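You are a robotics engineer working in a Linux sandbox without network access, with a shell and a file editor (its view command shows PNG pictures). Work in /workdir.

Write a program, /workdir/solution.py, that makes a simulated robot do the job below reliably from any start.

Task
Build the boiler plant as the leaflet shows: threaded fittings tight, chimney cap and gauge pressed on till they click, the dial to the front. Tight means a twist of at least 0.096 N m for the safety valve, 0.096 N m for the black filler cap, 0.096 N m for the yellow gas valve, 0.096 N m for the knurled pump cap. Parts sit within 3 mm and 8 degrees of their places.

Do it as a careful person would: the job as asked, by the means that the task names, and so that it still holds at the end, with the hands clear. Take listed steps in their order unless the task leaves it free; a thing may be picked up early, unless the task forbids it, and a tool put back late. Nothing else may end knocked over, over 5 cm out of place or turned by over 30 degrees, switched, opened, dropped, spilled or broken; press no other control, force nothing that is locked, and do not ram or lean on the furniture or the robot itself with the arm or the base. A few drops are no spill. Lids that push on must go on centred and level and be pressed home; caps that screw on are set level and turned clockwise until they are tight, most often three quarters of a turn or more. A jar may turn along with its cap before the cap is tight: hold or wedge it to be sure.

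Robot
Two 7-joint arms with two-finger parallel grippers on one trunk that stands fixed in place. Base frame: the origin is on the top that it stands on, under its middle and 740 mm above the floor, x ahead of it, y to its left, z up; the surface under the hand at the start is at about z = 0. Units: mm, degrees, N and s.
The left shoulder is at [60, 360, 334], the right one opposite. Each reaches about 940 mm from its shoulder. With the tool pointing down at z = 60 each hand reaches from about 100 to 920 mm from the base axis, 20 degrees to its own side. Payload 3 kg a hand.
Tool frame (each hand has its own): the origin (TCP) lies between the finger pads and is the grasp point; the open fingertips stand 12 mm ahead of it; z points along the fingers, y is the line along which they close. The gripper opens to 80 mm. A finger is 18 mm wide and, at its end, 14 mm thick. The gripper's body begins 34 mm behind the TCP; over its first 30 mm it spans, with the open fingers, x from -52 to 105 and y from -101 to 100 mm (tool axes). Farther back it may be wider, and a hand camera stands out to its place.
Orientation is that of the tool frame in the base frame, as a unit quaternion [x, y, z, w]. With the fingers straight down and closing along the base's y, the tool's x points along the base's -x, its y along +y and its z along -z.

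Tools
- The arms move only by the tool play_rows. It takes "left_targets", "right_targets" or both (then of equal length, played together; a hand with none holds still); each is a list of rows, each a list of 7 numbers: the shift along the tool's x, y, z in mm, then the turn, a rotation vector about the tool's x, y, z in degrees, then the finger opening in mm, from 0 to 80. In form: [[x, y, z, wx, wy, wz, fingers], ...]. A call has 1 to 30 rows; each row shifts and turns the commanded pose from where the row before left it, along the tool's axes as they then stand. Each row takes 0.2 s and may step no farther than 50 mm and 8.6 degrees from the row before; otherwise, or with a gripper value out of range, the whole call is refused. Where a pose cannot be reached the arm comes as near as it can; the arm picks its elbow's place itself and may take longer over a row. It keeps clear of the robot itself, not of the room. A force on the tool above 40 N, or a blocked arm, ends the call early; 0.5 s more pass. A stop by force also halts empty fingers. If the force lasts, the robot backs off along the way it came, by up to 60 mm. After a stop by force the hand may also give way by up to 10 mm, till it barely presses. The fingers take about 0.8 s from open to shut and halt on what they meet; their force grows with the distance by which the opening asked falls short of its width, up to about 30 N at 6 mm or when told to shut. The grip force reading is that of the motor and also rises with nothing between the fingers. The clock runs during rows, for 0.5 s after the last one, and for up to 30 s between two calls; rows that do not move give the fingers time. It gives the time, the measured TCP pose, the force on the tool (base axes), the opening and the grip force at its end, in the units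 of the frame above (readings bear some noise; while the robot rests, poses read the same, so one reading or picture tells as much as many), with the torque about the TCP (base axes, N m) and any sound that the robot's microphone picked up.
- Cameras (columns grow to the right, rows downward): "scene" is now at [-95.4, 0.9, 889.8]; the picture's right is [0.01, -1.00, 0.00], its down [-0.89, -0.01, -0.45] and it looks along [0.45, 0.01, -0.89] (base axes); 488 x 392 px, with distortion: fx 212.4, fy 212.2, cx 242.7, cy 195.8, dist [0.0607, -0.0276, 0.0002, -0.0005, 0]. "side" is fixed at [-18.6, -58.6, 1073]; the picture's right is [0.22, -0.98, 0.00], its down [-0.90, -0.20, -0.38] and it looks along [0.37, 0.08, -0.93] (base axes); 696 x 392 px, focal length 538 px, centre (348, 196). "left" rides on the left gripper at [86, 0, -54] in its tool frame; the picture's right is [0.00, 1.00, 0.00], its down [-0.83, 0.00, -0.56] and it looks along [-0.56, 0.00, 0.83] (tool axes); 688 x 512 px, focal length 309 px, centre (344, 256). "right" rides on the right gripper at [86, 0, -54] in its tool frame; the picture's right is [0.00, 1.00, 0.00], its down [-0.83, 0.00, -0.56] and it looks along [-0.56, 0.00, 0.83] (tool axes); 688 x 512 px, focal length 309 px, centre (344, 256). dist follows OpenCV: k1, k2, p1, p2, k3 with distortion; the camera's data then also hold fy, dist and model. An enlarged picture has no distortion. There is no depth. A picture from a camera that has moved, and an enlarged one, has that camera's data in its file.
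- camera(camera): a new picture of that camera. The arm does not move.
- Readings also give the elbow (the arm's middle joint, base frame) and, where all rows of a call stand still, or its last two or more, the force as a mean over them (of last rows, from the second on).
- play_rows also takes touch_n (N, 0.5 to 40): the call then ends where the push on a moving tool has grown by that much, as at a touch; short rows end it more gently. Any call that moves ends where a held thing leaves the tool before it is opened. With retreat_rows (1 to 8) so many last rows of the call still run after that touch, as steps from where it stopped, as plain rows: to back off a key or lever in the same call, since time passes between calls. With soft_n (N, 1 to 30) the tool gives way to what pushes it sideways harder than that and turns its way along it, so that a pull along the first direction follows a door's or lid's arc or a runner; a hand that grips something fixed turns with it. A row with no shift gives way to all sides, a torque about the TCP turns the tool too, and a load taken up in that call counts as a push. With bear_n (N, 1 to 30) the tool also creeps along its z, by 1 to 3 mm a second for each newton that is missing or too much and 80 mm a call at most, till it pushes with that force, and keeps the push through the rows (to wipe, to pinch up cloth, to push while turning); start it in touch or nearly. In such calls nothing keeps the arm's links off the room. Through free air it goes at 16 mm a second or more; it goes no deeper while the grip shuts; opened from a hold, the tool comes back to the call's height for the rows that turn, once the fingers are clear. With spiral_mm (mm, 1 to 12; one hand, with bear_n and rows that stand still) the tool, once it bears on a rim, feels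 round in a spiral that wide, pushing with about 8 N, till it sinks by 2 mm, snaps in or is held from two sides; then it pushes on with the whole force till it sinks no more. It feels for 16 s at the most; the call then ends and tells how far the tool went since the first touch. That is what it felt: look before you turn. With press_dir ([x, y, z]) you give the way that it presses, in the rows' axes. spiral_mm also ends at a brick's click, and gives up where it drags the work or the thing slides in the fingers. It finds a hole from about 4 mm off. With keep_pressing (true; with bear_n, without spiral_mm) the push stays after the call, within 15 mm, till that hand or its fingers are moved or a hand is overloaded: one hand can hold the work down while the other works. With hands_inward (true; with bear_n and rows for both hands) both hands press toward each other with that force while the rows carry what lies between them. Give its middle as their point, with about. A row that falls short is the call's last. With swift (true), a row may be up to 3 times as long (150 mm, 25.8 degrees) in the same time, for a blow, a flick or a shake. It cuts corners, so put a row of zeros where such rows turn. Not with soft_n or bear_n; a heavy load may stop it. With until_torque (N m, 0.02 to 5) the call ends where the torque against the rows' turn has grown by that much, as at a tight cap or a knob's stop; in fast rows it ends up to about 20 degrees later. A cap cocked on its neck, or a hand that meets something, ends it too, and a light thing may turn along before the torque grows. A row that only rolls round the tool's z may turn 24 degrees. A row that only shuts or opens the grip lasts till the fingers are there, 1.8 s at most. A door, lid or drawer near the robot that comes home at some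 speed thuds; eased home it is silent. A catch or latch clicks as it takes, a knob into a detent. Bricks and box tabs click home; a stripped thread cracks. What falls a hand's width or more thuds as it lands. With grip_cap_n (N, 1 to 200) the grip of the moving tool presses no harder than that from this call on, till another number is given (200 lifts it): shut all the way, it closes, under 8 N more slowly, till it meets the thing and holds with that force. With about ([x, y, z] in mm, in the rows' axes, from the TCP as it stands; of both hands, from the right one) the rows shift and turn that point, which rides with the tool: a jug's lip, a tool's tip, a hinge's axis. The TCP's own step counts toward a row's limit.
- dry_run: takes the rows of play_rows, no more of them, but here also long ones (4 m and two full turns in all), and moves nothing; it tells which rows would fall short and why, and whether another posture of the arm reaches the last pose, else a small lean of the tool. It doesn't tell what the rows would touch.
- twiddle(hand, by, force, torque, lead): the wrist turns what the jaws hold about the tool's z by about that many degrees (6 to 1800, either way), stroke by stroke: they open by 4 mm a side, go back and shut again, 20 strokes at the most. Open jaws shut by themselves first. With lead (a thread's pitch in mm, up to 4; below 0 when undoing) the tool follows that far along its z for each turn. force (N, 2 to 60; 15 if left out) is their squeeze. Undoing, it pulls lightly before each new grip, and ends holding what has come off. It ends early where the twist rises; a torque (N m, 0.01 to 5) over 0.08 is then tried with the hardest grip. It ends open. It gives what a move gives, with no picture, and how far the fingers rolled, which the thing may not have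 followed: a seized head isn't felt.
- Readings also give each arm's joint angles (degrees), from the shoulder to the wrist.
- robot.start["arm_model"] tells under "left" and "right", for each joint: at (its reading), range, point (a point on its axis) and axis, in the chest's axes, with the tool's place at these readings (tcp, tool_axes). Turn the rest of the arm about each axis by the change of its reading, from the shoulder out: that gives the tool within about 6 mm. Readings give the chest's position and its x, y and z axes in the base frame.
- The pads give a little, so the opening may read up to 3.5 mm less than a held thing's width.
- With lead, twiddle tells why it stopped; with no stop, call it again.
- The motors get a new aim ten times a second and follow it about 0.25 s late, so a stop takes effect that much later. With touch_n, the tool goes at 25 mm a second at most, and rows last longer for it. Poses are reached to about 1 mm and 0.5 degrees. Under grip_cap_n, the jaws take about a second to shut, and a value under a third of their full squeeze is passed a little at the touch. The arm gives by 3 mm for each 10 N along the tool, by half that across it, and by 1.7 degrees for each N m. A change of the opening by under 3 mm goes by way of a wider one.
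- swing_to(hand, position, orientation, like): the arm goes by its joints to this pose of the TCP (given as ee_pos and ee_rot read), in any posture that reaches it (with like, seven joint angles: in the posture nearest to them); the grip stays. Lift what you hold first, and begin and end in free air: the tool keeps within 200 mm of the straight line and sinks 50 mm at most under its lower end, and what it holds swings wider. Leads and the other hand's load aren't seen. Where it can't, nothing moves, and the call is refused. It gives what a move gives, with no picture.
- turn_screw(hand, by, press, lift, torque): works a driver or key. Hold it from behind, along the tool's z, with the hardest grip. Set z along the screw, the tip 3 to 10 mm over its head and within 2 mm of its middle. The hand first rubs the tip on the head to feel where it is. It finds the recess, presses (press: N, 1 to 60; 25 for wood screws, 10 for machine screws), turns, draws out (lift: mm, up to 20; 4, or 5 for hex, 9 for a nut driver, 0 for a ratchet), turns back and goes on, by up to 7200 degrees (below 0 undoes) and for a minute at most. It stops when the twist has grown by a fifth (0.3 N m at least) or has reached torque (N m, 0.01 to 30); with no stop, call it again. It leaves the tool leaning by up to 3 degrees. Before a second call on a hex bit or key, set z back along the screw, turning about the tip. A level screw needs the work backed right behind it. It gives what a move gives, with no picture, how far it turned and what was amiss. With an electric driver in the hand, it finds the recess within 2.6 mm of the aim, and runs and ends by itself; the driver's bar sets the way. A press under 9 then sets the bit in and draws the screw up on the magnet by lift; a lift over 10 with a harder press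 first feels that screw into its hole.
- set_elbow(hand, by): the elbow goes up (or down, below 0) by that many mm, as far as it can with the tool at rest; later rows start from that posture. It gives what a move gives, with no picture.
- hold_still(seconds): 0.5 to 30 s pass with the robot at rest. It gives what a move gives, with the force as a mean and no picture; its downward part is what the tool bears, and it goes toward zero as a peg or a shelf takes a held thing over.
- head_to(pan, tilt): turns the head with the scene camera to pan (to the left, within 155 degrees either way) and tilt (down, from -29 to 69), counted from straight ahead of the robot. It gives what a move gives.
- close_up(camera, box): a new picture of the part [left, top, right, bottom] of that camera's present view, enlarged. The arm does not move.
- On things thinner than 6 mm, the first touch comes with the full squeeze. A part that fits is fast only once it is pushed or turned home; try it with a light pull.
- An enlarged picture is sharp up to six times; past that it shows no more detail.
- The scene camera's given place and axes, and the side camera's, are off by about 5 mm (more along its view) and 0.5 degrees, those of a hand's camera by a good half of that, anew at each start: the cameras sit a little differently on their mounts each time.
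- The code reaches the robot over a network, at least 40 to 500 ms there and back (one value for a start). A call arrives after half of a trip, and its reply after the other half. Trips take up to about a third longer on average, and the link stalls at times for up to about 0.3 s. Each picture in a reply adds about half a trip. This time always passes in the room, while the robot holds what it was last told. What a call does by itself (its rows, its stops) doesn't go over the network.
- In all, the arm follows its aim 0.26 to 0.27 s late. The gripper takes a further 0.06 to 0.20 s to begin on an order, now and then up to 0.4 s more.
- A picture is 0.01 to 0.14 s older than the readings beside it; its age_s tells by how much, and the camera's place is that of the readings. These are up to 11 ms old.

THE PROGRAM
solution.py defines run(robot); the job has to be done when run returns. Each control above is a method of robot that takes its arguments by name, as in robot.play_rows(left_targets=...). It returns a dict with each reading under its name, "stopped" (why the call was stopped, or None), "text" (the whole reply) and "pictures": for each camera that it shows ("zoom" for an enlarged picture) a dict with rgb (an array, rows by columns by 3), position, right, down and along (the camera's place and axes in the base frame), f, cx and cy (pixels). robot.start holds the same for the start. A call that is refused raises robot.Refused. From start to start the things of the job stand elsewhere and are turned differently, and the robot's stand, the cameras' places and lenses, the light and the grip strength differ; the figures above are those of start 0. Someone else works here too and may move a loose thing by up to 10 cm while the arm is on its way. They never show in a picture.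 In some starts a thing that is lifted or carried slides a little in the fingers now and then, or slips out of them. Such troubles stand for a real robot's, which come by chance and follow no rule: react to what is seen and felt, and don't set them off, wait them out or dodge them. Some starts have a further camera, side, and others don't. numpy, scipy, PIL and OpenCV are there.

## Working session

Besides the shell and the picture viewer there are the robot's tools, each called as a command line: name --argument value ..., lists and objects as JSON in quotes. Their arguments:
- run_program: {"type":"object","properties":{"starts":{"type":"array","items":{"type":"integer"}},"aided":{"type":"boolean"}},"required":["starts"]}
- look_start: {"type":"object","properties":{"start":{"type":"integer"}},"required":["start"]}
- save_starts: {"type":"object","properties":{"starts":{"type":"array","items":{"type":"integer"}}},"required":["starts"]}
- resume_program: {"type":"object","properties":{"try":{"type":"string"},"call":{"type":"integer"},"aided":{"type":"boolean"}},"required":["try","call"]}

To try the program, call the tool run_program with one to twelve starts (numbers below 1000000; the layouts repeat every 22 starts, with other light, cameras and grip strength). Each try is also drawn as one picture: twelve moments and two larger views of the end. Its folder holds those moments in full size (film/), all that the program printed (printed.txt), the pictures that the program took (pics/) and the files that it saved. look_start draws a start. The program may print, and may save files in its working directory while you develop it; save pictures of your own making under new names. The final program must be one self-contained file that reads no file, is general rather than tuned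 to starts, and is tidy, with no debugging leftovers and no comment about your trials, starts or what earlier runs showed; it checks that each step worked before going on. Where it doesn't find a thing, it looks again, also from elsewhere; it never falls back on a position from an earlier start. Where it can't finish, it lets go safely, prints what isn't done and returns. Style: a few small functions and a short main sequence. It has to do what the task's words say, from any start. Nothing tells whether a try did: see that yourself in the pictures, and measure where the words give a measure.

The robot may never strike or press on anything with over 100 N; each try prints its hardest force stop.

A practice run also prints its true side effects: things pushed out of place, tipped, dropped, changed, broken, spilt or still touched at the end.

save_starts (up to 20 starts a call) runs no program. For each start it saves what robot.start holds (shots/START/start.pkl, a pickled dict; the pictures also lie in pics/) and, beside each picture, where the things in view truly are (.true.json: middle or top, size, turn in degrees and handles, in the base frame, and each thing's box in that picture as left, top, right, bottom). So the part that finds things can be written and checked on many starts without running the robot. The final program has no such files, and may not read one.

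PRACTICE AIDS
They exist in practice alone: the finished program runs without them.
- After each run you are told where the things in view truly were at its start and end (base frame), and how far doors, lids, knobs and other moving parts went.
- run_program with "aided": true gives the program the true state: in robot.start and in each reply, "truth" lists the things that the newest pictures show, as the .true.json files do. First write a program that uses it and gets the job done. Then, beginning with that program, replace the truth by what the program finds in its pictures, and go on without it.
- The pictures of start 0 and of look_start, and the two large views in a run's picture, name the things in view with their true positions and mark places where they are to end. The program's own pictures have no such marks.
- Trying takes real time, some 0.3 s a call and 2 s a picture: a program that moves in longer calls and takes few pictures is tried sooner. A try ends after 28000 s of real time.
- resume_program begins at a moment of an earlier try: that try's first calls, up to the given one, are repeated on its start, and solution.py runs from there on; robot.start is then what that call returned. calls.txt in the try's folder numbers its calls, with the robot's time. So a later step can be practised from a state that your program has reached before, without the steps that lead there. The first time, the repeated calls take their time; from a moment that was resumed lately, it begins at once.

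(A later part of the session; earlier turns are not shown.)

View /workdir/tmp/side0.png

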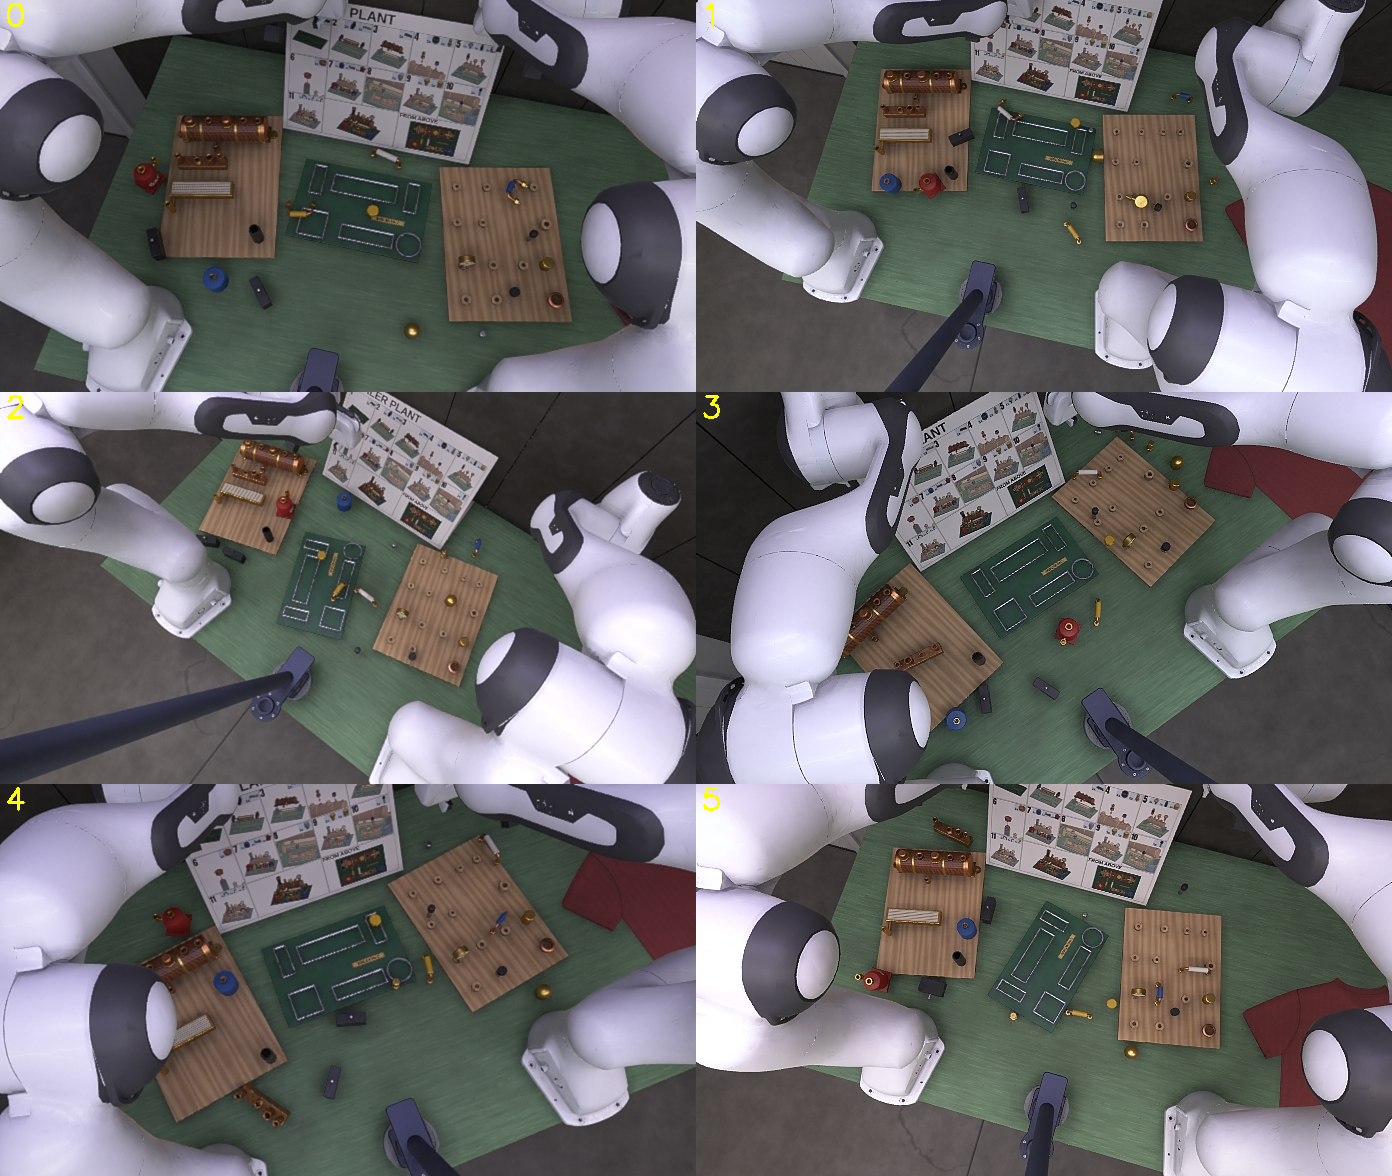

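```bash
cd /workdir; cat > solution.py <<'EOF'
import numpy as np
def run(robot):
    r = robot.head_to(pan=0, tilt=50)
    print(r['text'])
    r = robot.camera(camera='scene')
    p = r['pictures']['scene']
    def px(P):
        d = np.array(P) - p['position']
        z = d @ p['along']
        return p['cx'] + p['f'] * (d @ p['right']) / z, p['cy'] + p['f'] * (d @ p['down']) / z
    u, v = px([640, 0, 90])
    print(u, v)
    r = robot.close_up(camera='scene', box=[int(u-60), int(v-50), int(u+60), int(v+46)])
    print(r['text'])
    print({k: (v.shape if k == 'rgb' else v) for k, v in r['pictures']['zoom'].items()})
    for box in ([0,50,400,420],[230,60,400,190],[230,190,400,370],[80,60,260,190],[80,190,260,370]):
        r = robot.close_up(camera='left', box=box)
        print(r['text'])
        print({k: (v.shape if k == 'rgb' else v) for k, v in r['pictures']['zoom'].items()})
    for box in ([380,30,570,120],[380,110,600,210],[380,200,688,345]):
        r = robot.close_up(camera='right', box=box)
        print({k: (v.shape if k == 'rgb' else v) for k, v in r['pictures']['zoom'].items()})
    print(robot.start.get('truth'))
    print(dir(robot))
EOF
```

```text
(no output)
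```

run_program --starts '[0]' --aided true

```text
start 0: the program ran to its end; ended at 6 s after 11 calls; force stops 0; side effects: none; picture: runs/003_start0/film.png
truly, at the start (base frame, mm): boiler bedplate middle [380.0, 0.0, 7.0], turned -90.0 degrees; ceramic burner middle [328.0, 331.0, 34.0], turned -78.0 degrees; boiler saddle middle [209.0, 385.0, 33.0], turned -59.0 degrees; boiler saddle middle [161.0, 154.0, 23.0], turned 131.0 degrees; copper boiler middle [479.0, 322.0, 47.0], turned -78.0 degrees; steam dome middle [154.0, -150.0, 15.0], turned 99.0 degrees; black chimney middle [270.0, 191.0, 40.0], turned -78.0 degrees; red gas tank middle [355.0, 454.0, 31.0], turned -19.0 degrees; blue water tank middle [167.0, 248.0, 24.0], turned -126.0 degrees; hand pump middle [405.0, 352.0, 34.0], turned -78.0 degrees; wing valve middle [177.0, -283.0, 10.0], turned -138.0 degrees; pump ram middle [387.0, -352.0, 34.0], turned -9.0 degrees; yellow gas pipe middle [351.0, 123.0, 15.0], turned 99.0 degrees; white feed pipe middle [501.0, -32.0, 21.0], turned -104.0 degrees; blue water pipe middle [486.0, -315.0, 20.0], turned 166.0 degrees; safety valve middle [379.0, -473.0, 22.0], turned -77.0 degrees
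truly, at the end (base frame, mm): boiler bedplate middle [380.0, 0.0, 7.0], turned -90.0 degrees; ceramic burner middle [328.0, 331.0, 34.0], turned -78.0 degrees; boiler saddle middle [209.0, 385.0, 33.0], turned -59.0 degrees; boiler saddle middle [161.0, 154.0, 23.0], turned 131.0 degrees; copper boiler middle [479.0, 322.0, 47.0], turned -78.0 degrees; steam dome middle [154.0, -150.0, 15.0], turned 99.0 degrees; black chimney middle [270.0, 191.0, 40.0], turned -78.0 degrees; red gas tank middle [355.0, 454.0, 31.0], turned -19.0 degrees; blue water tank middle [167.0, 248.0, 24.0], turned -126.0 degrees; hand pump middle [405.0, 352.0, 34.0], turned -78.0 degrees; wing valve middle [177.0, -283.0, 10.0], turned -138.0 degrees; pump ram middle [387.0, -352.0, 34.0], turned -9.0 degrees; yellow gas pipe middle [351.0, 123.0, 15.0], turned 99.0 degrees; white feed pipe middle [501.0, -32.0, 21.0], turned -104.0 degrees; blue water pipe middle [486.0, -315.0, 20.0], turned 166.0 degrees; safety valve middle [379.0, -473.0, 22.0], turned -77.0 degrees
 34.0], 'size': [132.0, 70.0, 48.0], 'yaw': -78.0, 'tilt': 0, 'foot_top_z': [10.0, 58.0]}, {'name': 'boiler saddle', 'centre': [209.0, 385.0, 33.0], 'size': [20.0, 60.0, 46.0], 'yaw': -59.0, 'tilt': 0, 'foot_top_z': [10.0, 56.0]}, {'name': 'boiler saddle', 'centre': [161.0, 154.0, 23.0], 'size': [20.0, 60.0, 46.0], 'yaw': 131.0, 'tilt': 0, 'foot_top_z': [0.0, 46.0]}, {'name': 'copper boiler', 'centre': [479.0, 322.0, 47.0], 'size': [223.0, 74.0, 73.0], 'yaw': -78.0, 'tilt': 0, 'foot_top_z': [10.0, 83.0]}, {'name': 'steam dome', 'centre': [154.0, -150.0, 15.0], 'size': [30.0, 30.0, 30.0], 'yaw': 99.0, 'tilt': 0, 'foot_top_z': [0.0, 30.0]}, {'name': 'black chimney', 'centre': [270.0, 191.0, 40.0], 'size': [24.0, 24.0, 60.0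], 'yaw': -78.0, 'tilt': 0, 'foot_top_z': [10.0, 70.0]}, {'name': 'red gas tank', 'centre': [355.0, 454.0, 31.0], 'size': [66.0, 50.0, 61.0], 'yaw': -19.0, 'tilt': 0, 'foot_top_z': [0.0, 61.0]}, {'name': 'blue water tank', 'centre': [167.0, 248.0, 24.0], 'size': [44.0, 44.0, 48.0], 'yaw': -126.0, 'tilt': 0, 'foot_top_z': [0.0, 48.0]}, {'name': 'hand pump', 'centre': [405.0, 352.0, 34.0], 'size': [104.0, 24.0, 48.0], 'yaw': -78.0, 'tilt': 0, 'foot_top_z': [10.0, 58.0]}, {'name': 'wing valve', 'centre': [177.0, -283.0, 10.0], 'size': [12.0, 12.0, 19.0], 'yaw': -138.0, 'tilt': 0, 'foot_top_z': [0.0, 19.0]}, {'name': 'pump ram', 'centre': [387.0, -352.0, 34.0], 'size': [16.0, 16.0, 47.0], 'yaw': -9.0, 'tilt': 0, 'foot_top_z': [10.0, 57.0]}, {'name': 'yellow gas pipe', 'centre': [351.0, 123.0, 15.0], 'size': [64.0, 13.0, 42.0], 'yaw': 99.0, 'tilt': 70, 'foot_top_z': [-4.0, 33.0]}, {'name': 'white feed pipe', 'centre': [501.0, -32.0, 21.0], 'size': [76.0, 13.0, 42.0], 'yaw': -104.0, 'tilt': 0, 'foot_top_z': [0.0, 42.0]}, {'name': 'blue water pipe', 'centre': [486.0, -315.0, 20.0], 'size': [55.0, 13.0, 42.0], 'yaw': 166.0, 'tilt': 72, 'foot_top_z': [8.0, 33.0]}, {'name': 'safety valve', 'centre': [379.0, -473.0, 22.0], 'size': [16.0, 18.0, 43.0], 'yaw': -77.0, 'tilt': 0, 'foot_top_z': [0.0, 43.0]}]
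['Refused', '__class__', '__delattr__', '__dict__', '__dir__', '__doc__', '__eq__', '__firstlineno__', '__format__', '__ge__', '__getattr__', '__getattribute__', '__getstate__', '__gt__', '__hash__', '__init__', '__init_subclass__', '__le__', '__lt__', '__module__', '__ne__', '__new__', '__reduce__', '__reduce_ex__', '__repr__', '__setattr__', '__sizeof__', '__static_attributes__', '__str__', '__subclasshook__', '__weakref__', '_answer', '_n', 'start']
```

```bash
cd /workdir; ls -R runs/003_start0 | head -60; cat runs/003_start0/calls.txt; head -c 3000 runs/003_start0/printed.txt
```

```text
runs/003_start0:
calls.txt
film
film.png
pics
printed.txt
solution.py

runs/003_start0/film:
00_0s.png
01_0s.png
02_0s.png
03_2s.png
04_2s.png
05_2s.png
06_2s.png
07_2s.png
08_2s.png
09_6s.png
10_6s.png
11_6s.png

runs/003_start0/pics:
000_left.json
000_left.png
000_right.json
000_right.png
000_scene.json
000_scene.png
000_side.json
000_side.png
002_scene.json
002_scene.png
003_zoom.json
003_zoom.png
004_zoom.json
004_zoom.png
005_zoom.json
005_zoom.png
006_zoom.json
006_zoom.png
007_zoom.json
007_zoom.png
008_zoom.json
008_zoom.png
009_zoom.json
009_zoom.png
010_zoom.json
010_zoom.png
011_zoom.json
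011_zoom.png
1 1.4 s head_to
2 1.7 s camera
3 2.2 s close_up
4 2.6 s close_up
5 3.1 s close_up
6 3.6 s close_up
7 4.1 s close_up
8 4.6 s close_up
9 5.1 s close_up
10 5.5 s close_up
11 6.0 s close_up
time: 1.4
left_ee_pos: [608.6, 180.2, 291.4]
left_ee_rot: [0.0, 1.0, 0.0, 0.0]
left_wrist_force: [0.0, -0.6, 0.3]
left_torque: [0.01, -0.04, -0.04]
left_opening: 79.9
left_grip_force: 0.1
left_joint angles: [12.6, 7.3, 5.8, 115.5, -0.9, 57.2, 18.8]
left_elbow: [177.5, 326.8, 638.7]
right_ee_pos: [625.8, -236.9, 295.0]
right_ee_rot: [0.0, 1.0, 0.0, 0.0]
right_wrist_force: [-0.1, -0.1, 0.9]
right_torque: [0.03, 0.0, 0.02]
right_opening: 80.2
right_grip_force: 0.1
right_joint angles: [6.9, 7.4, 5.6, 114.8, -0.8, 57.8, 12.9]
right_elbow: [179.9, -340.6, 635.4]
chest position: [0.1, 0.0, 333.9]
chest axes: [[1.0, 0.0, 0.0], [0.0, 1.0, 0.0], [0.0, 0.0, 1.0]]
head pan, tilt: [-0.1, 50.0]
242.43600250370898 190.38879076563398
4.09 times; it has an f, cx and cy of its own
{'position': array([-8.070e+01, -2.000e-01,  9.064e+02]), 'right': array([-0.0016, -1.    ,  0.    ]), 'down': array([-0.7663,  0.0012, -0.6425]), 'along': array([ 0.6425, -0.001 , -0.7663]), 'f': 867.7, 'cx': 246.7, 'cy': 227.4, 'age_s': 0.049, 'rgb': (392, 488, 3)}
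1.38 times; it has an f, cx and cy of its own
{'position': array([523.4, 179.8, 345.4]), 'right': array([-8.e-04,  1.e+00, -9.e-04]), 'down': array([0.8271, 0.0012, 0.562 ]), 'along': array([ 5.620e-01, -3.000e-04, -8.271e-01]), 'f': 427.9, 'cx': 476.0, 'cy': 285.1, 'age_s': 0.033, 'rgb': (512, 688, 3)}
3.94 times; it has an f, cx and cy of its own
{'position': array([523.4, 179.8, 345.5]), 'right': array([-8.e-04,  1.e+00, -1.e-03]), 'down': array([0.8271, 0.0012, 0.5621]), 'along': array([ 5.621e-01, -3.000e-04, -8.271e-01]), 'f': 1217.9, 'cx': 458.2, 'cy': 771.9, 'age_s': 0.046, 'rgb': (512, 688, 3)}
2.84 times; it has an f, cx and cy of its own
{'position': array([523.4, 179.8, 345.5]), 'right': array([-8.e-04,  1.e+00, -1.e-03]), 'down': array([0.8271, 0.0012, 0.5621]), 'along': array([ 5.621e-01, -3.000e-04, -8.271e-01]), 'f': 879.6, 'cx': 426.5, 'cy': 187.7, 'age_s': 0.035, 'rgb': (512, 688, 3)}
3.82 times; it has an f, cx and cy of its own
{'position': array([523.4, 179.8, 345.5]), 'right': array([-8.e-04,  1.e+00, -9.e-04]), 'down': array([0.8271, 0.0012, 0.562 ]), 'along': array([ 5.620e-01, -3.000e-04, -8.271e-01]), 'f': 1182.0, 'cx': 1009.1, 'cy': 756.7, 'age_s': 0.047, 'rgb': (512, 688, 3)}
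2.84 times; it has an f, cx and cy of its own
{'position': array([523.4, 179.8, 345.5]), 'right': array([-8.e-04,  1.e+00, -1.e-03]), 'down': array([0.8271, 0.0012, 0.562 ]), 'along': array([ 5.620e-01, -3.000e-04, -8.271e-01]), 'f': 879.6, 'cx': 838.9, 'cy': 187.7, 'age_s': 0.026, 'rgb': (512, 688, 3)}
{'position': array([ 539.1, -237.3,  349. ]), 'right': array([-6.0e-04,  1.0e+00, -1.1e-03]), 'down': array([0.8273, 0.0011, 0.5618]), 'along': array([ 5.618e-01, -5.000e-04, -8.273e-01]), 'f': 1119.7, 'cx': -130.4, 'cy': 911.4, 'age_s': 0.046, 'rgb': (512, 688, 3)}
{'position': array([ 539.1, -237.3,  349. ]), 'right': array([-6.0e-04,  1.0e+00, -1.1e-03]), 'down': array([0.8273, 0.0011, 0.5619]), 'along': array([ 5.619e-01, 
```

View /workdir/runs/003_start0/film.png

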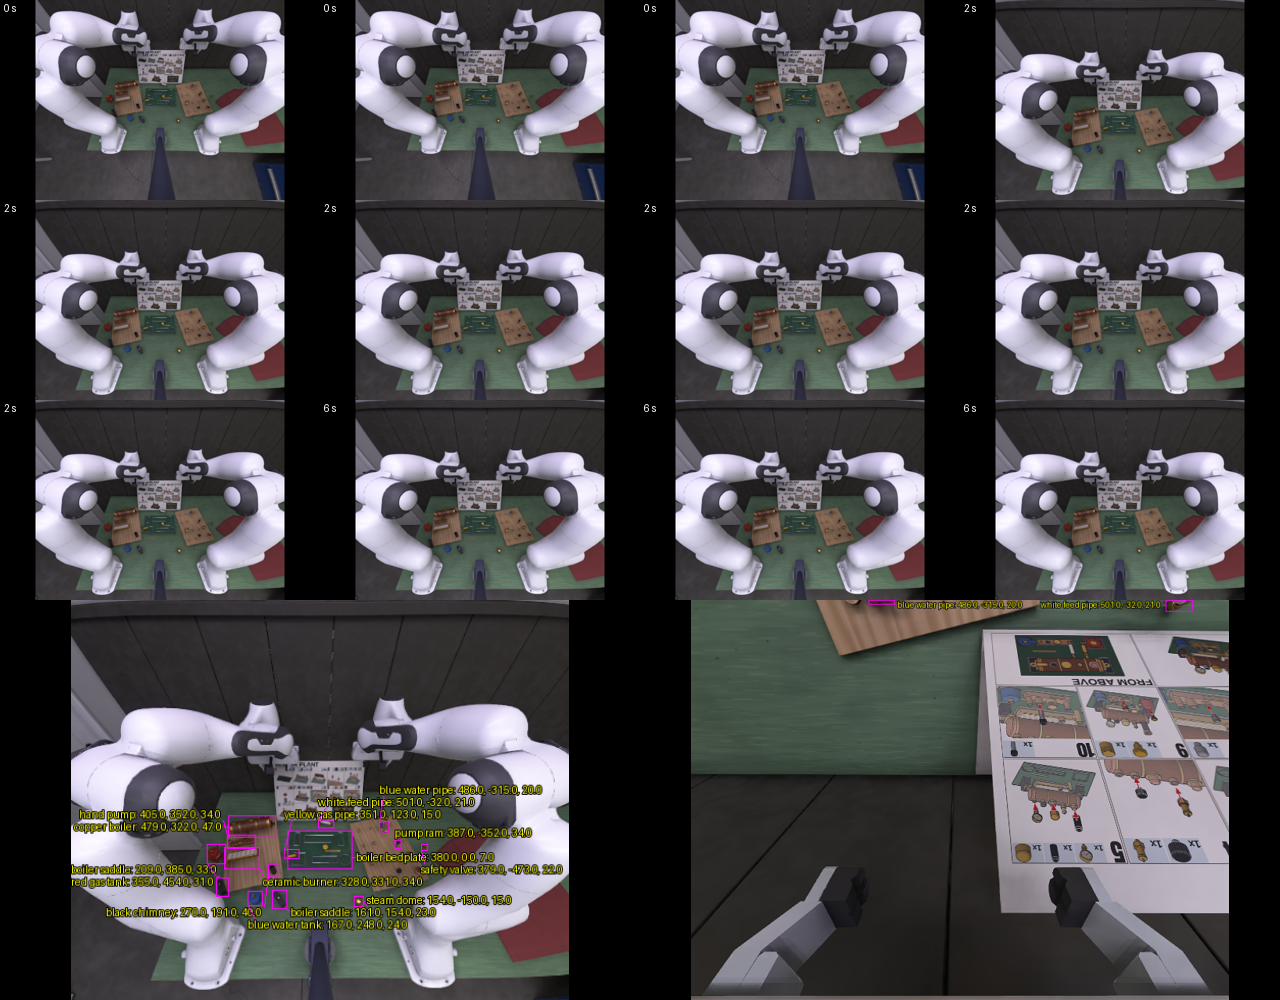

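```bash
cd /workdir; cat > solution.py <<'EOF'
import numpy as np, cv2
from scipy.spatial.transform import Rotation as Rot
def pose(r,h):
    return np.array(r[h+'_ee_pos']), Rot.from_quat(r[h+'_ee_rot']).as_matrix()
def rows_to(p0,R0,p1,R1,g):
    rv = Rot.from_matrix(R0.T@R1).as_rotvec()
    n = max(1,int(np.ceil(max(np.linalg.norm(p1-p0)/45, np.degrees(np.linalg.norm(rv))/8))))
    out=[]; R=R0
    for i in range(n):
        out.append(list(R.T@(p1-p0)/n)+list(np.degrees(rv)/n)+[g]); R=R@Rot.from_rotvec(rv/n).as_matrix()
    return [[float(x) for x in o] for o in out]
def run(robot):
    r = robot.start
    D = np.diag([-1.,1,-1])
    p,R = pose(r,'left')
    r = robot.play_rows(left_targets=rows_to(p,R,np.array([500,0,260.]),D,80))
    print(r['text']); print(r.keys(), r['pictures'].keys())
    r = robot.camera(camera='left')
    print(r['text']); print(r.keys(), r['pictures'].keys())
    im = r['pictures']['left']
    for y in (80,170,260):
        for x in (170,285,400):
            r = robot.close_up(camera='left', box=[x,y,x+135,y+100])
    print(r['text'], r.keys())
EOF
```

```text
(no output)
```

run_program --starts '[0]'

```text
start 0: the program ran to its end; ended at 7 s after 11 calls; force stops 0; side effects: none; picture: runs/004_start0/film.png
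truly, at the start (base frame, mm): boiler bedplate middle [380.0, 0.0, 7.0], turned -90.0 degrees; ceramic burner middle [328.0, 331.0, 34.0], turned -78.0 degrees; boiler saddle middle [209.0, 385.0, 33.0], turned -59.0 degrees; boiler saddle middle [161.0, 154.0, 23.0], turned 131.0 degrees; copper boiler middle [479.0, 322.0, 47.0], turned -78.0 degrees; steam dome middle [154.0, -150.0, 15.0], turned 99.0 degrees; black chimney middle [270.0, 191.0, 40.0], turned -78.0 degrees; red gas tank middle [355.0, 454.0, 31.0], turned -19.0 degrees; blue water tank middle [167.0, 248.0, 24.0], turned -126.0 degrees; hand pump middle [405.0, 352.0, 34.0], turned -78.0 degrees; wing valve middle [177.0, -283.0, 10.0], turned -138.0 degrees; pump ram middle [387.0, -352.0, 34.0], turned -9.0 degrees; yellow gas pipe middle [351.0, 123.0, 15.0], turned 99.0 degrees; white feed pipe middle [501.0, -32.0, 21.0], turned -104.0 degrees; blue water pipe middle [486.0, -315.0, 20.0], turned 166.0 degrees; safety valve middle [379.0, -473.0, 22.0], turned -77.0 degrees
truly, at the end (base frame, mm): boiler bedplate middle [380.0, 0.0, 7.0], turned -90.0 degrees; ceramic burner middle [328.0, 331.0, 34.0], turned -78.0 degrees; boiler saddle middle [209.0, 385.0, 33.0], turned -59.0 degrees; boiler saddle middle [161.0, 154.0, 23.0], turned 131.0 degrees; copper boiler middle [479.0, 322.0, 47.0], turned -78.0 degrees; steam dome middle [154.0, -150.0, 15.0], turned 99.0 degrees; black chimney middle [270.0, 191.0, 40.0], turned -78.0 degrees; red gas tank middle [355.0, 454.0, 31.0], turned -19.0 degrees; blue water tank middle [167.0, 248.0, 24.0], turned -126.0 degrees; hand pump middle [405.0, 352.0, 34.0], turned -78.0 degrees; wing valve middle [177.0, -283.0, 10.0], turned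 -138.0 degrees; pump ram middle [387.0, -352.0, 34.0], turned -9.0 degrees; yellow gas pipe middle [351.0, 123.0, 15.0], turned 99.0 degrees; white feed pipe middle [501.0, -32.0, 21.0], turned -104.0 degrees; blue water pipe middle [486.0, -315.0, 20.0], turned 166.0 degrees; safety valve middle [379.0, -473.0, 22.0], turned -77.0 degrees
time: 1.9
left_ee_pos: [499.6, -1.2, 262.1]
left_ee_rot: [0.0, 1.0, 0.001, 0.0]
left_wrist_force: [0.2, -1.2, -0.9]
left_torque: [0.02, 0.0, 0.0]
left_opening: 79.9
left_grip_force: 0.1
left_joint angles: [24.6, 8.2, 15.2, 119.3, -2.8, 52.8, 41.3]
left_elbow: [166.0, 288.8, 636.4]
right_ee_pos: [625.7, -237.1, 294.9]
right_ee_rot: [0.0, 1.0, 0.0, 0.0]
right_wrist_force: [-0.9, -0.5, -0.2]
right_torque: [0.02, 0.05, 0.0]
right_opening: 80.2
right_grip_force: 0.1
right_joint angles: [6.9, 7.4, 5.6, 114.9, -0.8, 57.8, 12.8]
right_elbow: [178.2, -339.9, 636.2]
left joints allow a turn about the tool's z of: [250.0, -80.0]
chest position: [0.1, 0.0, 333.9]
chest axes: [[1.0, -0.0001, 0.0], [0.0001, 1.0, 0.0], [0.0, 0.0, 1.0]]
head pan, tilt: [0.8, 63.2]
dict_keys(['stopped', 'text', 'time', 'left_ee_pos', 'left_ee_rot', 'left_wrist_force', 'left_torque', 'left_opening', 'left_grip_force', 'left_joint angles', 'left_elbow', 'right_ee_pos', 'right_ee_rot', 'right_wrist_force', 'right_torque', 'right_opening', 'right_grip_force', 'right_joint angles', 'right_elbow', "left joints allow a turn about the tool's z of", 'chest position', 'chest axes', 'head pan, tilt', 'pictures']) dict_keys([])
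taken
dict_keys(['stopped', 'text', 'taken', 'pictures']) dict_keys(['left'])
5.10 times; it has an f, cx and cy of its own dict_keys(['stopped', 'text', '5.10 times; it has an f, cx and cy of its own', 'pictures'])
```

```bash
cd /workdir; ls runs/004_start0/pics; python3 -c "
import cv2,numpy as np
for k,r in enumerate((3,6,9)):
    l=[cv2.rotate(cv2.imread(f'runs/004_start0/pics/{i:03d}_zoom.png'),cv2.ROTATE_180) for i in (r+2,r+1,r)]
    cv2.imwrite(f'tmp/leaf{k}.png',np.hstack(l))
"
```

```text
000_left.json
000_left.png
000_right.json
000_right.png
000_scene.json
000_scene.png
000_side.json
000_side.png
002_left.json
002_left.png
003_zoom.json
003_zoom.png
004_zoom.json
004_zoom.png
005_zoom.json
005_zoom.png
006_zoom.json
006_zoom.png
007_zoom.json
007_zoom.png
008_zoom.json
008_zoom.png
010_zoom.json
010_zoom.png
011_zoom.json
011_zoom.png
012_zoom.json
012_zoom.png[ WARN:0@0.166] global loadsave.cpp:275 findDecoder imread_('runs/004_start0/pics/009_zoom.png'): can't open/read file: check file path/integrity
Traceback (most recent call last):
  File "<string>", line 5, in <module>
    cv2.imwrite(f'tmp/leaf{k}.png',np.hstack(l))
                                   ~~~~~~~~~^^^
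ValueError: all the input arrays must have same number of dimensions, but the array at index 0 has 3 dimension(s) and the array at index 2 has 1 dimension(s)
```

View /workdir/runs/004_start0/pics/002_left.png

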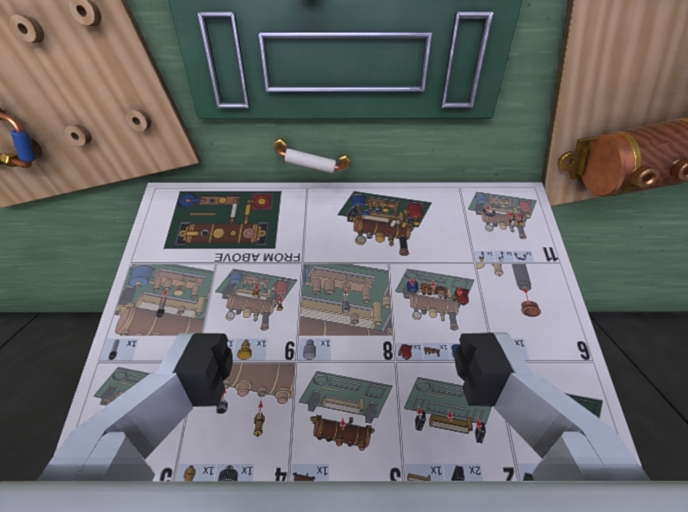

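View /workdir/tmp/leaf2.png

```text
The path /workdir/tmp/leaf2.png does not exist. Please provide a valid path.
```

View /workdir/tmp/leaf1.png

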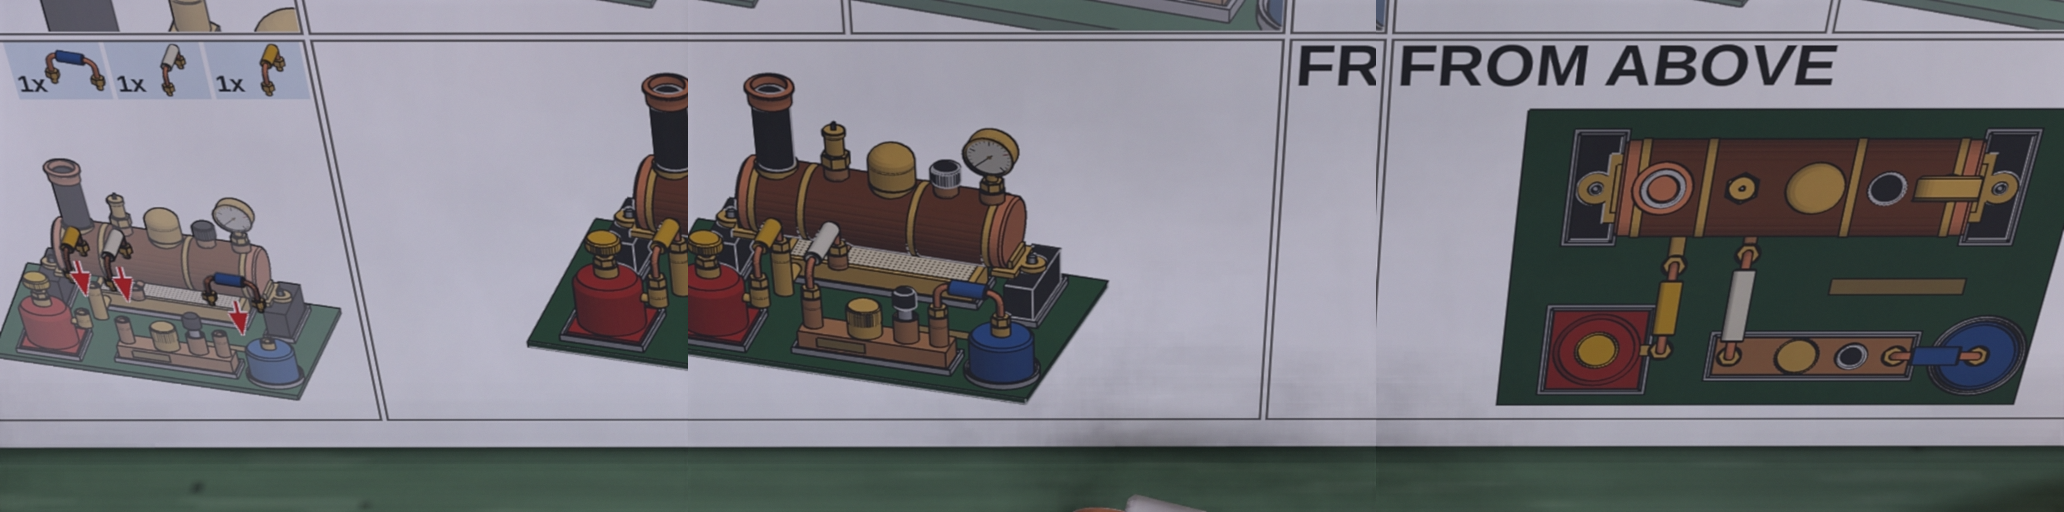

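```bash
cd /workdir; python3 - <<'EOF'
s=open('solution.py').read()
s=s[:s.index('def run')]+'''def run(robot):
    r = robot.start
    D = np.diag([-1.,1,-1])
    p,R = pose(r,'left')
    R1 = Rot.from_euler('y',-22,degrees=True).as_matrix()@D
    r = robot.play_rows(left_targets=rows_to(p,R,np.array([500,0,300.]),R1,80))
    r = robot.camera(camera='left')
    im = r['pictures']['left']
    cv2.imwrite('full.png', im['rgb'][::-1,::-1,::-1])
    for j,y in enumerate((100,190,280)):
        for i,x in enumerate((170,285,400)):
            r = robot.close_up(camera='left', box=[x,y,x+135,y+100])
            cv2.imwrite(f'z{j}{i}.png', r['pictures']['zoom']['rgb'][::-1,::-1,::-1])
'''
open('solution.py','w').write(s)
EOF
```

```text
(no output)
```

run_program --starts '[0]'

```text
start 0: the program ran to its end; ended at 7 s after 11 calls; force stops 0; side effects: none; picture: runs/005_start0/film.png
truly, at the start (base frame, mm): boiler bedplate middle [380.0, 0.0, 7.0], turned -90.0 degrees; ceramic burner middle [328.0, 331.0, 34.0], turned -78.0 degrees; boiler saddle middle [209.0, 385.0, 33.0], turned -59.0 degrees; boiler saddle middle [161.0, 154.0, 23.0], turned 131.0 degrees; copper boiler middle [479.0, 322.0, 47.0], turned -78.0 degrees; steam dome middle [154.0, -150.0, 15.0], turned 99.0 degrees; black chimney middle [270.0, 191.0, 40.0], turned -78.0 degrees; red gas tank middle [355.0, 454.0, 31.0], turned -19.0 degrees; blue water tank middle [167.0, 248.0, 24.0], turned -126.0 degrees; hand pump middle [405.0, 352.0, 34.0], turned -78.0 degrees; wing valve middle [177.0, -283.0, 10.0], turned -138.0 degrees; pump ram middle [387.0, -352.0, 34.0], turned -9.0 degrees; yellow gas pipe middle [351.0, 123.0, 15.0], turned 99.0 degrees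; white feed pipe middle [501.0, -32.0, 21.0], turned -104.0 degrees; blue water pipe middle [486.0, -315.0, 20.0], turned 166.0 degrees; safety valve middle [379.0, -473.0, 22.0], turned -77.0 degrees
truly, at the end (base frame, mm): boiler bedplate middle [380.0, 0.0, 7.0], turned -90.0 degrees; ceramic burner middle [328.0, 331.0, 34.0], turned -78.0 degrees; boiler saddle middle [209.0, 385.0, 33.0], turned -59.0 degrees; boiler saddle middle [161.0, 154.0, 23.0], turned 131.0 degrees; copper boiler middle [479.0, 322.0, 47.0], turned -78.0 degrees; steam dome middle [154.0, -150.0, 15.0], turned 99.0 degrees; black chimney middle [270.0, 191.0, 40.0], turned -78.0 degrees; red gas tank middle [355.0, 454.0, 31.0], turned -19.0 degrees; blue water tank middle [167.0, 248.0, 24.0], turned -126.0 degrees; hand pump middle [405.0, 352.0, 34.0], turned -78.0 degrees; wing valve middle [177.0, -283.0, 10.0], turned -138.0 degrees; pump ram middle [387.0, -352.0, 34.0], turned -9.0 degrees; yellow gas pipe middle [351.0, 123.0, 15.0], turned 99.0 degrees; white feed pipe middle [501.0, -32.0, 21.0], turned -104.0 degrees; blue water pipe middle [486.0, -315.0, 20.0], turned 166.0 degrees; safety valve middle [379.0, -473.0, 22.0], turned -77.0 degrees
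```

```bash
cd /workdir; ls . runs/005_start0; cd runs/005_start0; D=$(dirname $(find . -name z00.png)); python3 -c "
import cv2,numpy as np
cv2.imwrite('/workdir/tmp/leaf.png',np.vstack([np.hstack([cv2.imread(f'$D/z{j}{i}.png') for i in (2,1,0)]) for j in (2,1,0)]))
"
```

```text
.:
pics
runs
shots
solution.py
start0
tmp

runs/005_start0:
calls.txt
film
film.png
full.png
pics
printed.txt
solution.py
z00.png
z01.png
z02.png
z10.png
z11.png
z12.png
z20.png
z21.png
z22.png
```

View /workdir/tmp/leaf.png

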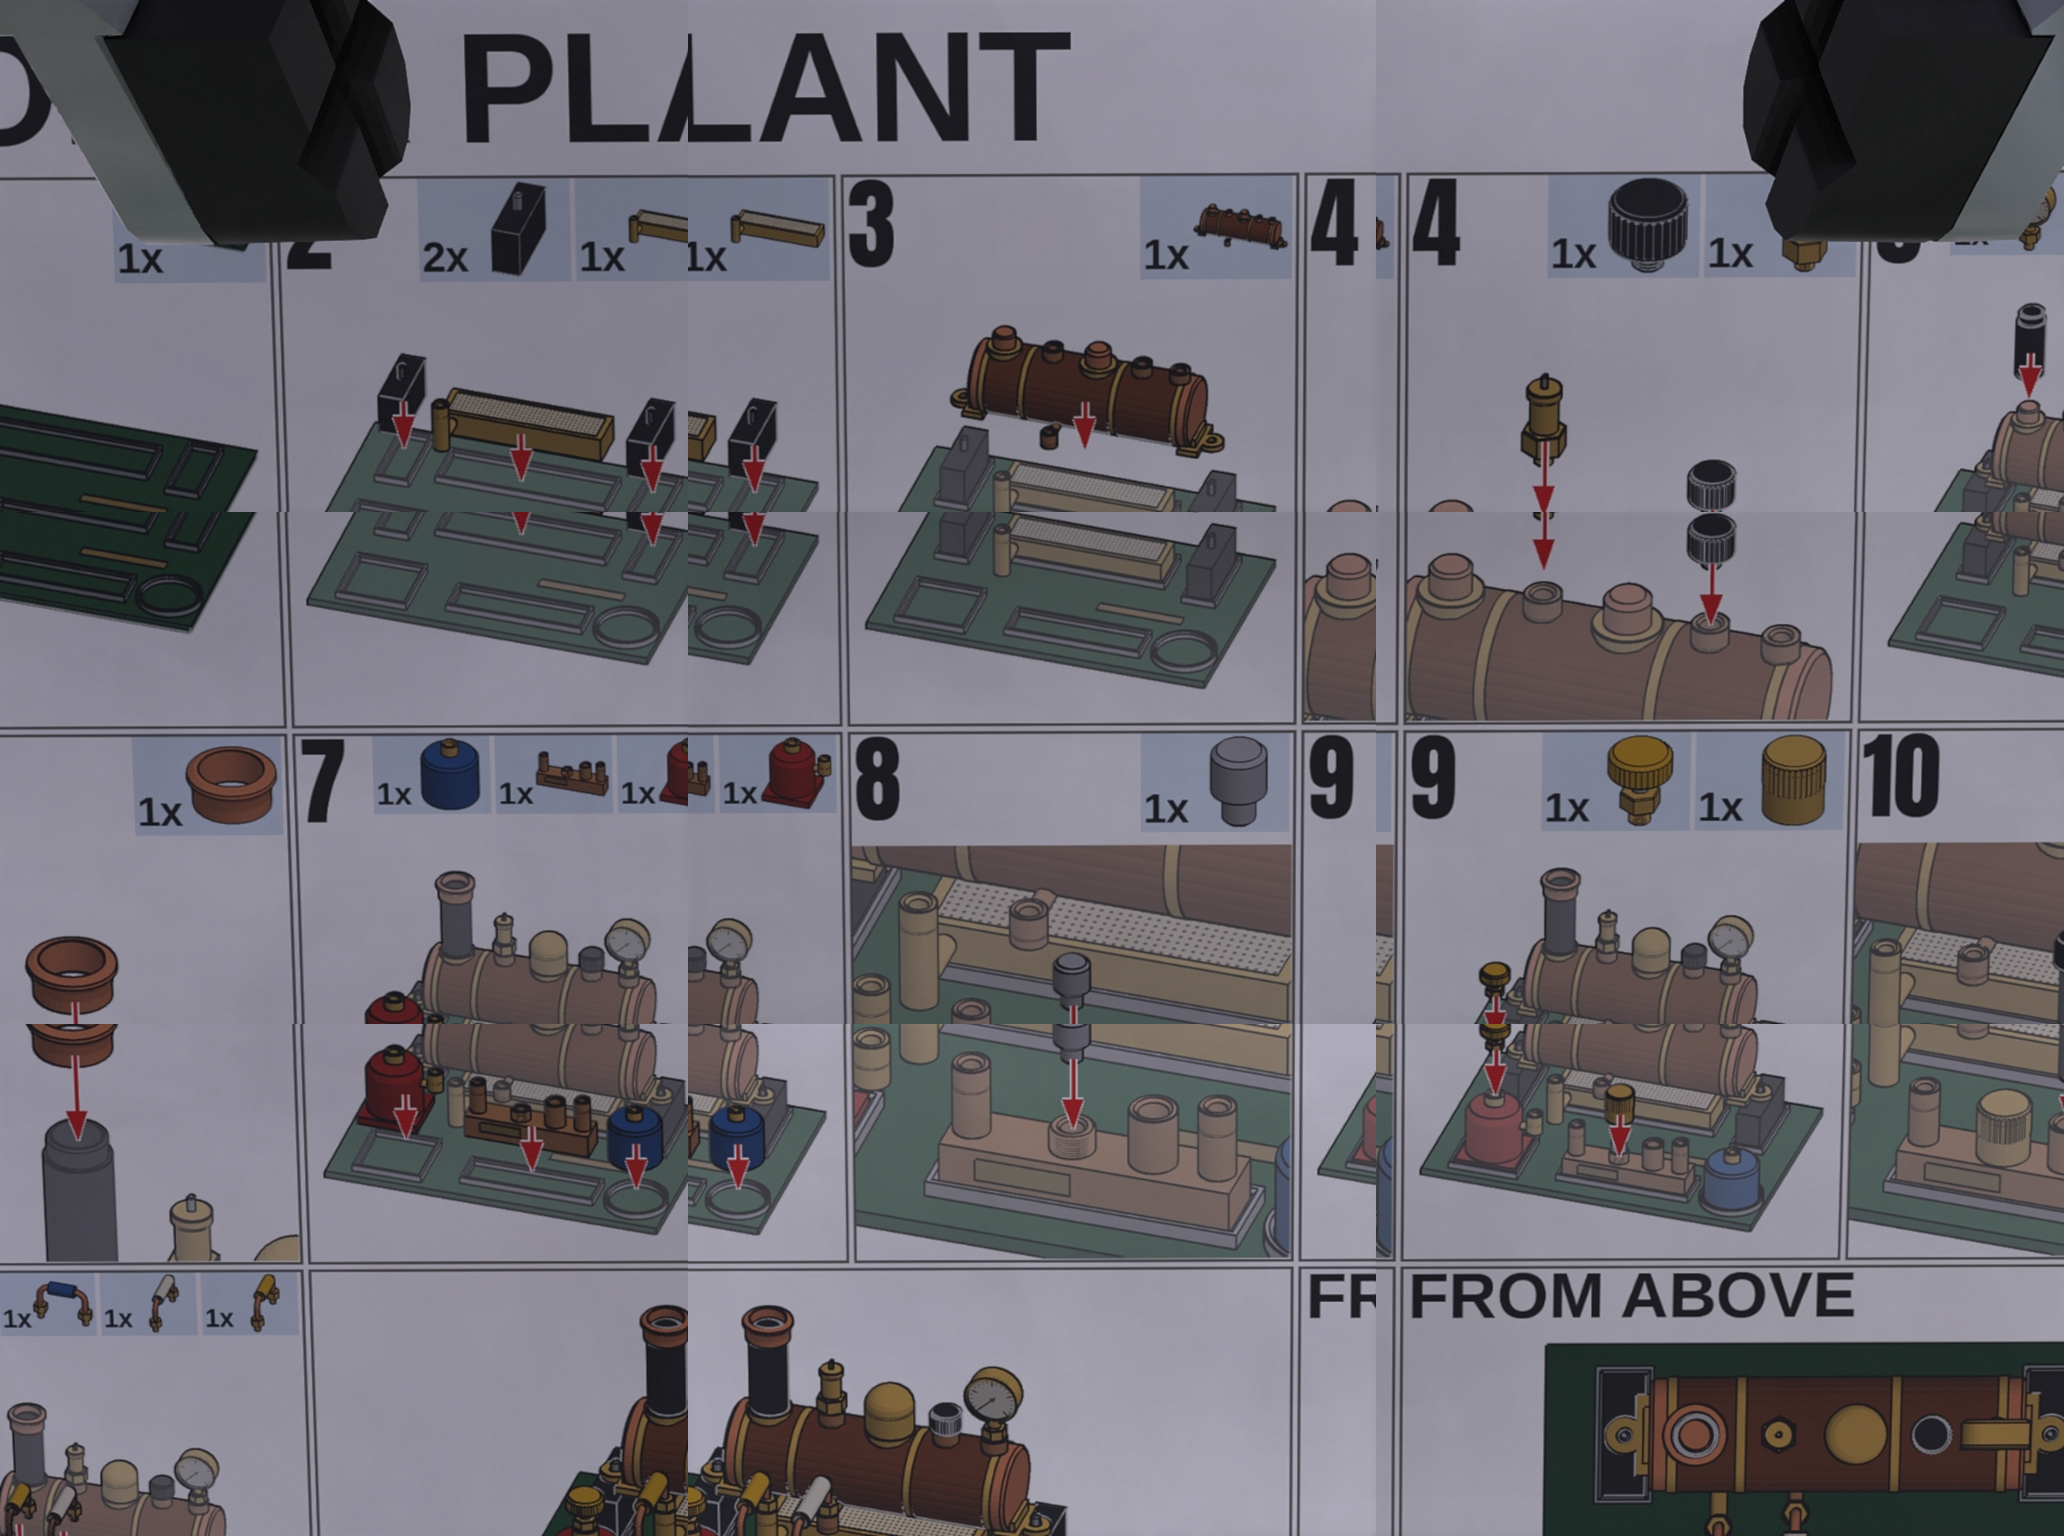

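```bash
cd /workdir
which gcc cc g++ clang tcc rustc go 2>&1 | head; python3 -c "
import cv2; print(cv2.getBuildInformation()[:200]); print([m for m in ('ximgproc','dnn','ml','stereo','optflow','xfeatures2d','SIFT_create','DISOpticalFlow_create') if hasattr(cv2,m)])"; lscpu | grep -E "Model name|Flags" | cut -c1-200; df -h /workdir /tmp
```

```text
which: no gcc in (/usr/local/sbin:/usr/local/bin:/usr/sbin:/usr/bin:/sbin:/bin)
which: no cc in (/usr/local/sbin:/usr/local/bin:/usr/sbin:/usr/bin:/sbin:/bin)
which: no g++ in (/usr/local/sbin:/usr/local/bin:/usr/sbin:/usr/bin:/sbin:/bin)
which: no clang in (/usr/local/sbin:/usr/local/bin:/usr/sbin:/usr/bin:/sbin:/bin)
which: no tcc in (/usr/local/sbin:/usr/local/bin:/usr/sbin:/usr/bin:/sbin:/bin)
which: no rustc in (/usr/local/sbin:/usr/local/bin:/usr/sbin:/usr/bin:/sbin:/bin)
which: no go in (/usr/local/sbin:/usr/local/bin:/usr/sbin:/usr/bin:/sbin:/bin)

General configuration for OpenCV 4.12.0 =====================================
  Version control:               4.12.0

  Platform:
    Timestamp:                   2025-07-04T16:39:24Z
    Host:     
['dnn', 'ml', 'SIFT_create', 'DISOpticalFlow_create']
Filesystem      Size  Used Avail Use% Mounted on
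/dev/vda        252G  1.5G   80G   2% /
/dev/vda        252G  1.5G   80G   2% /bash: lscpu: command not found
```

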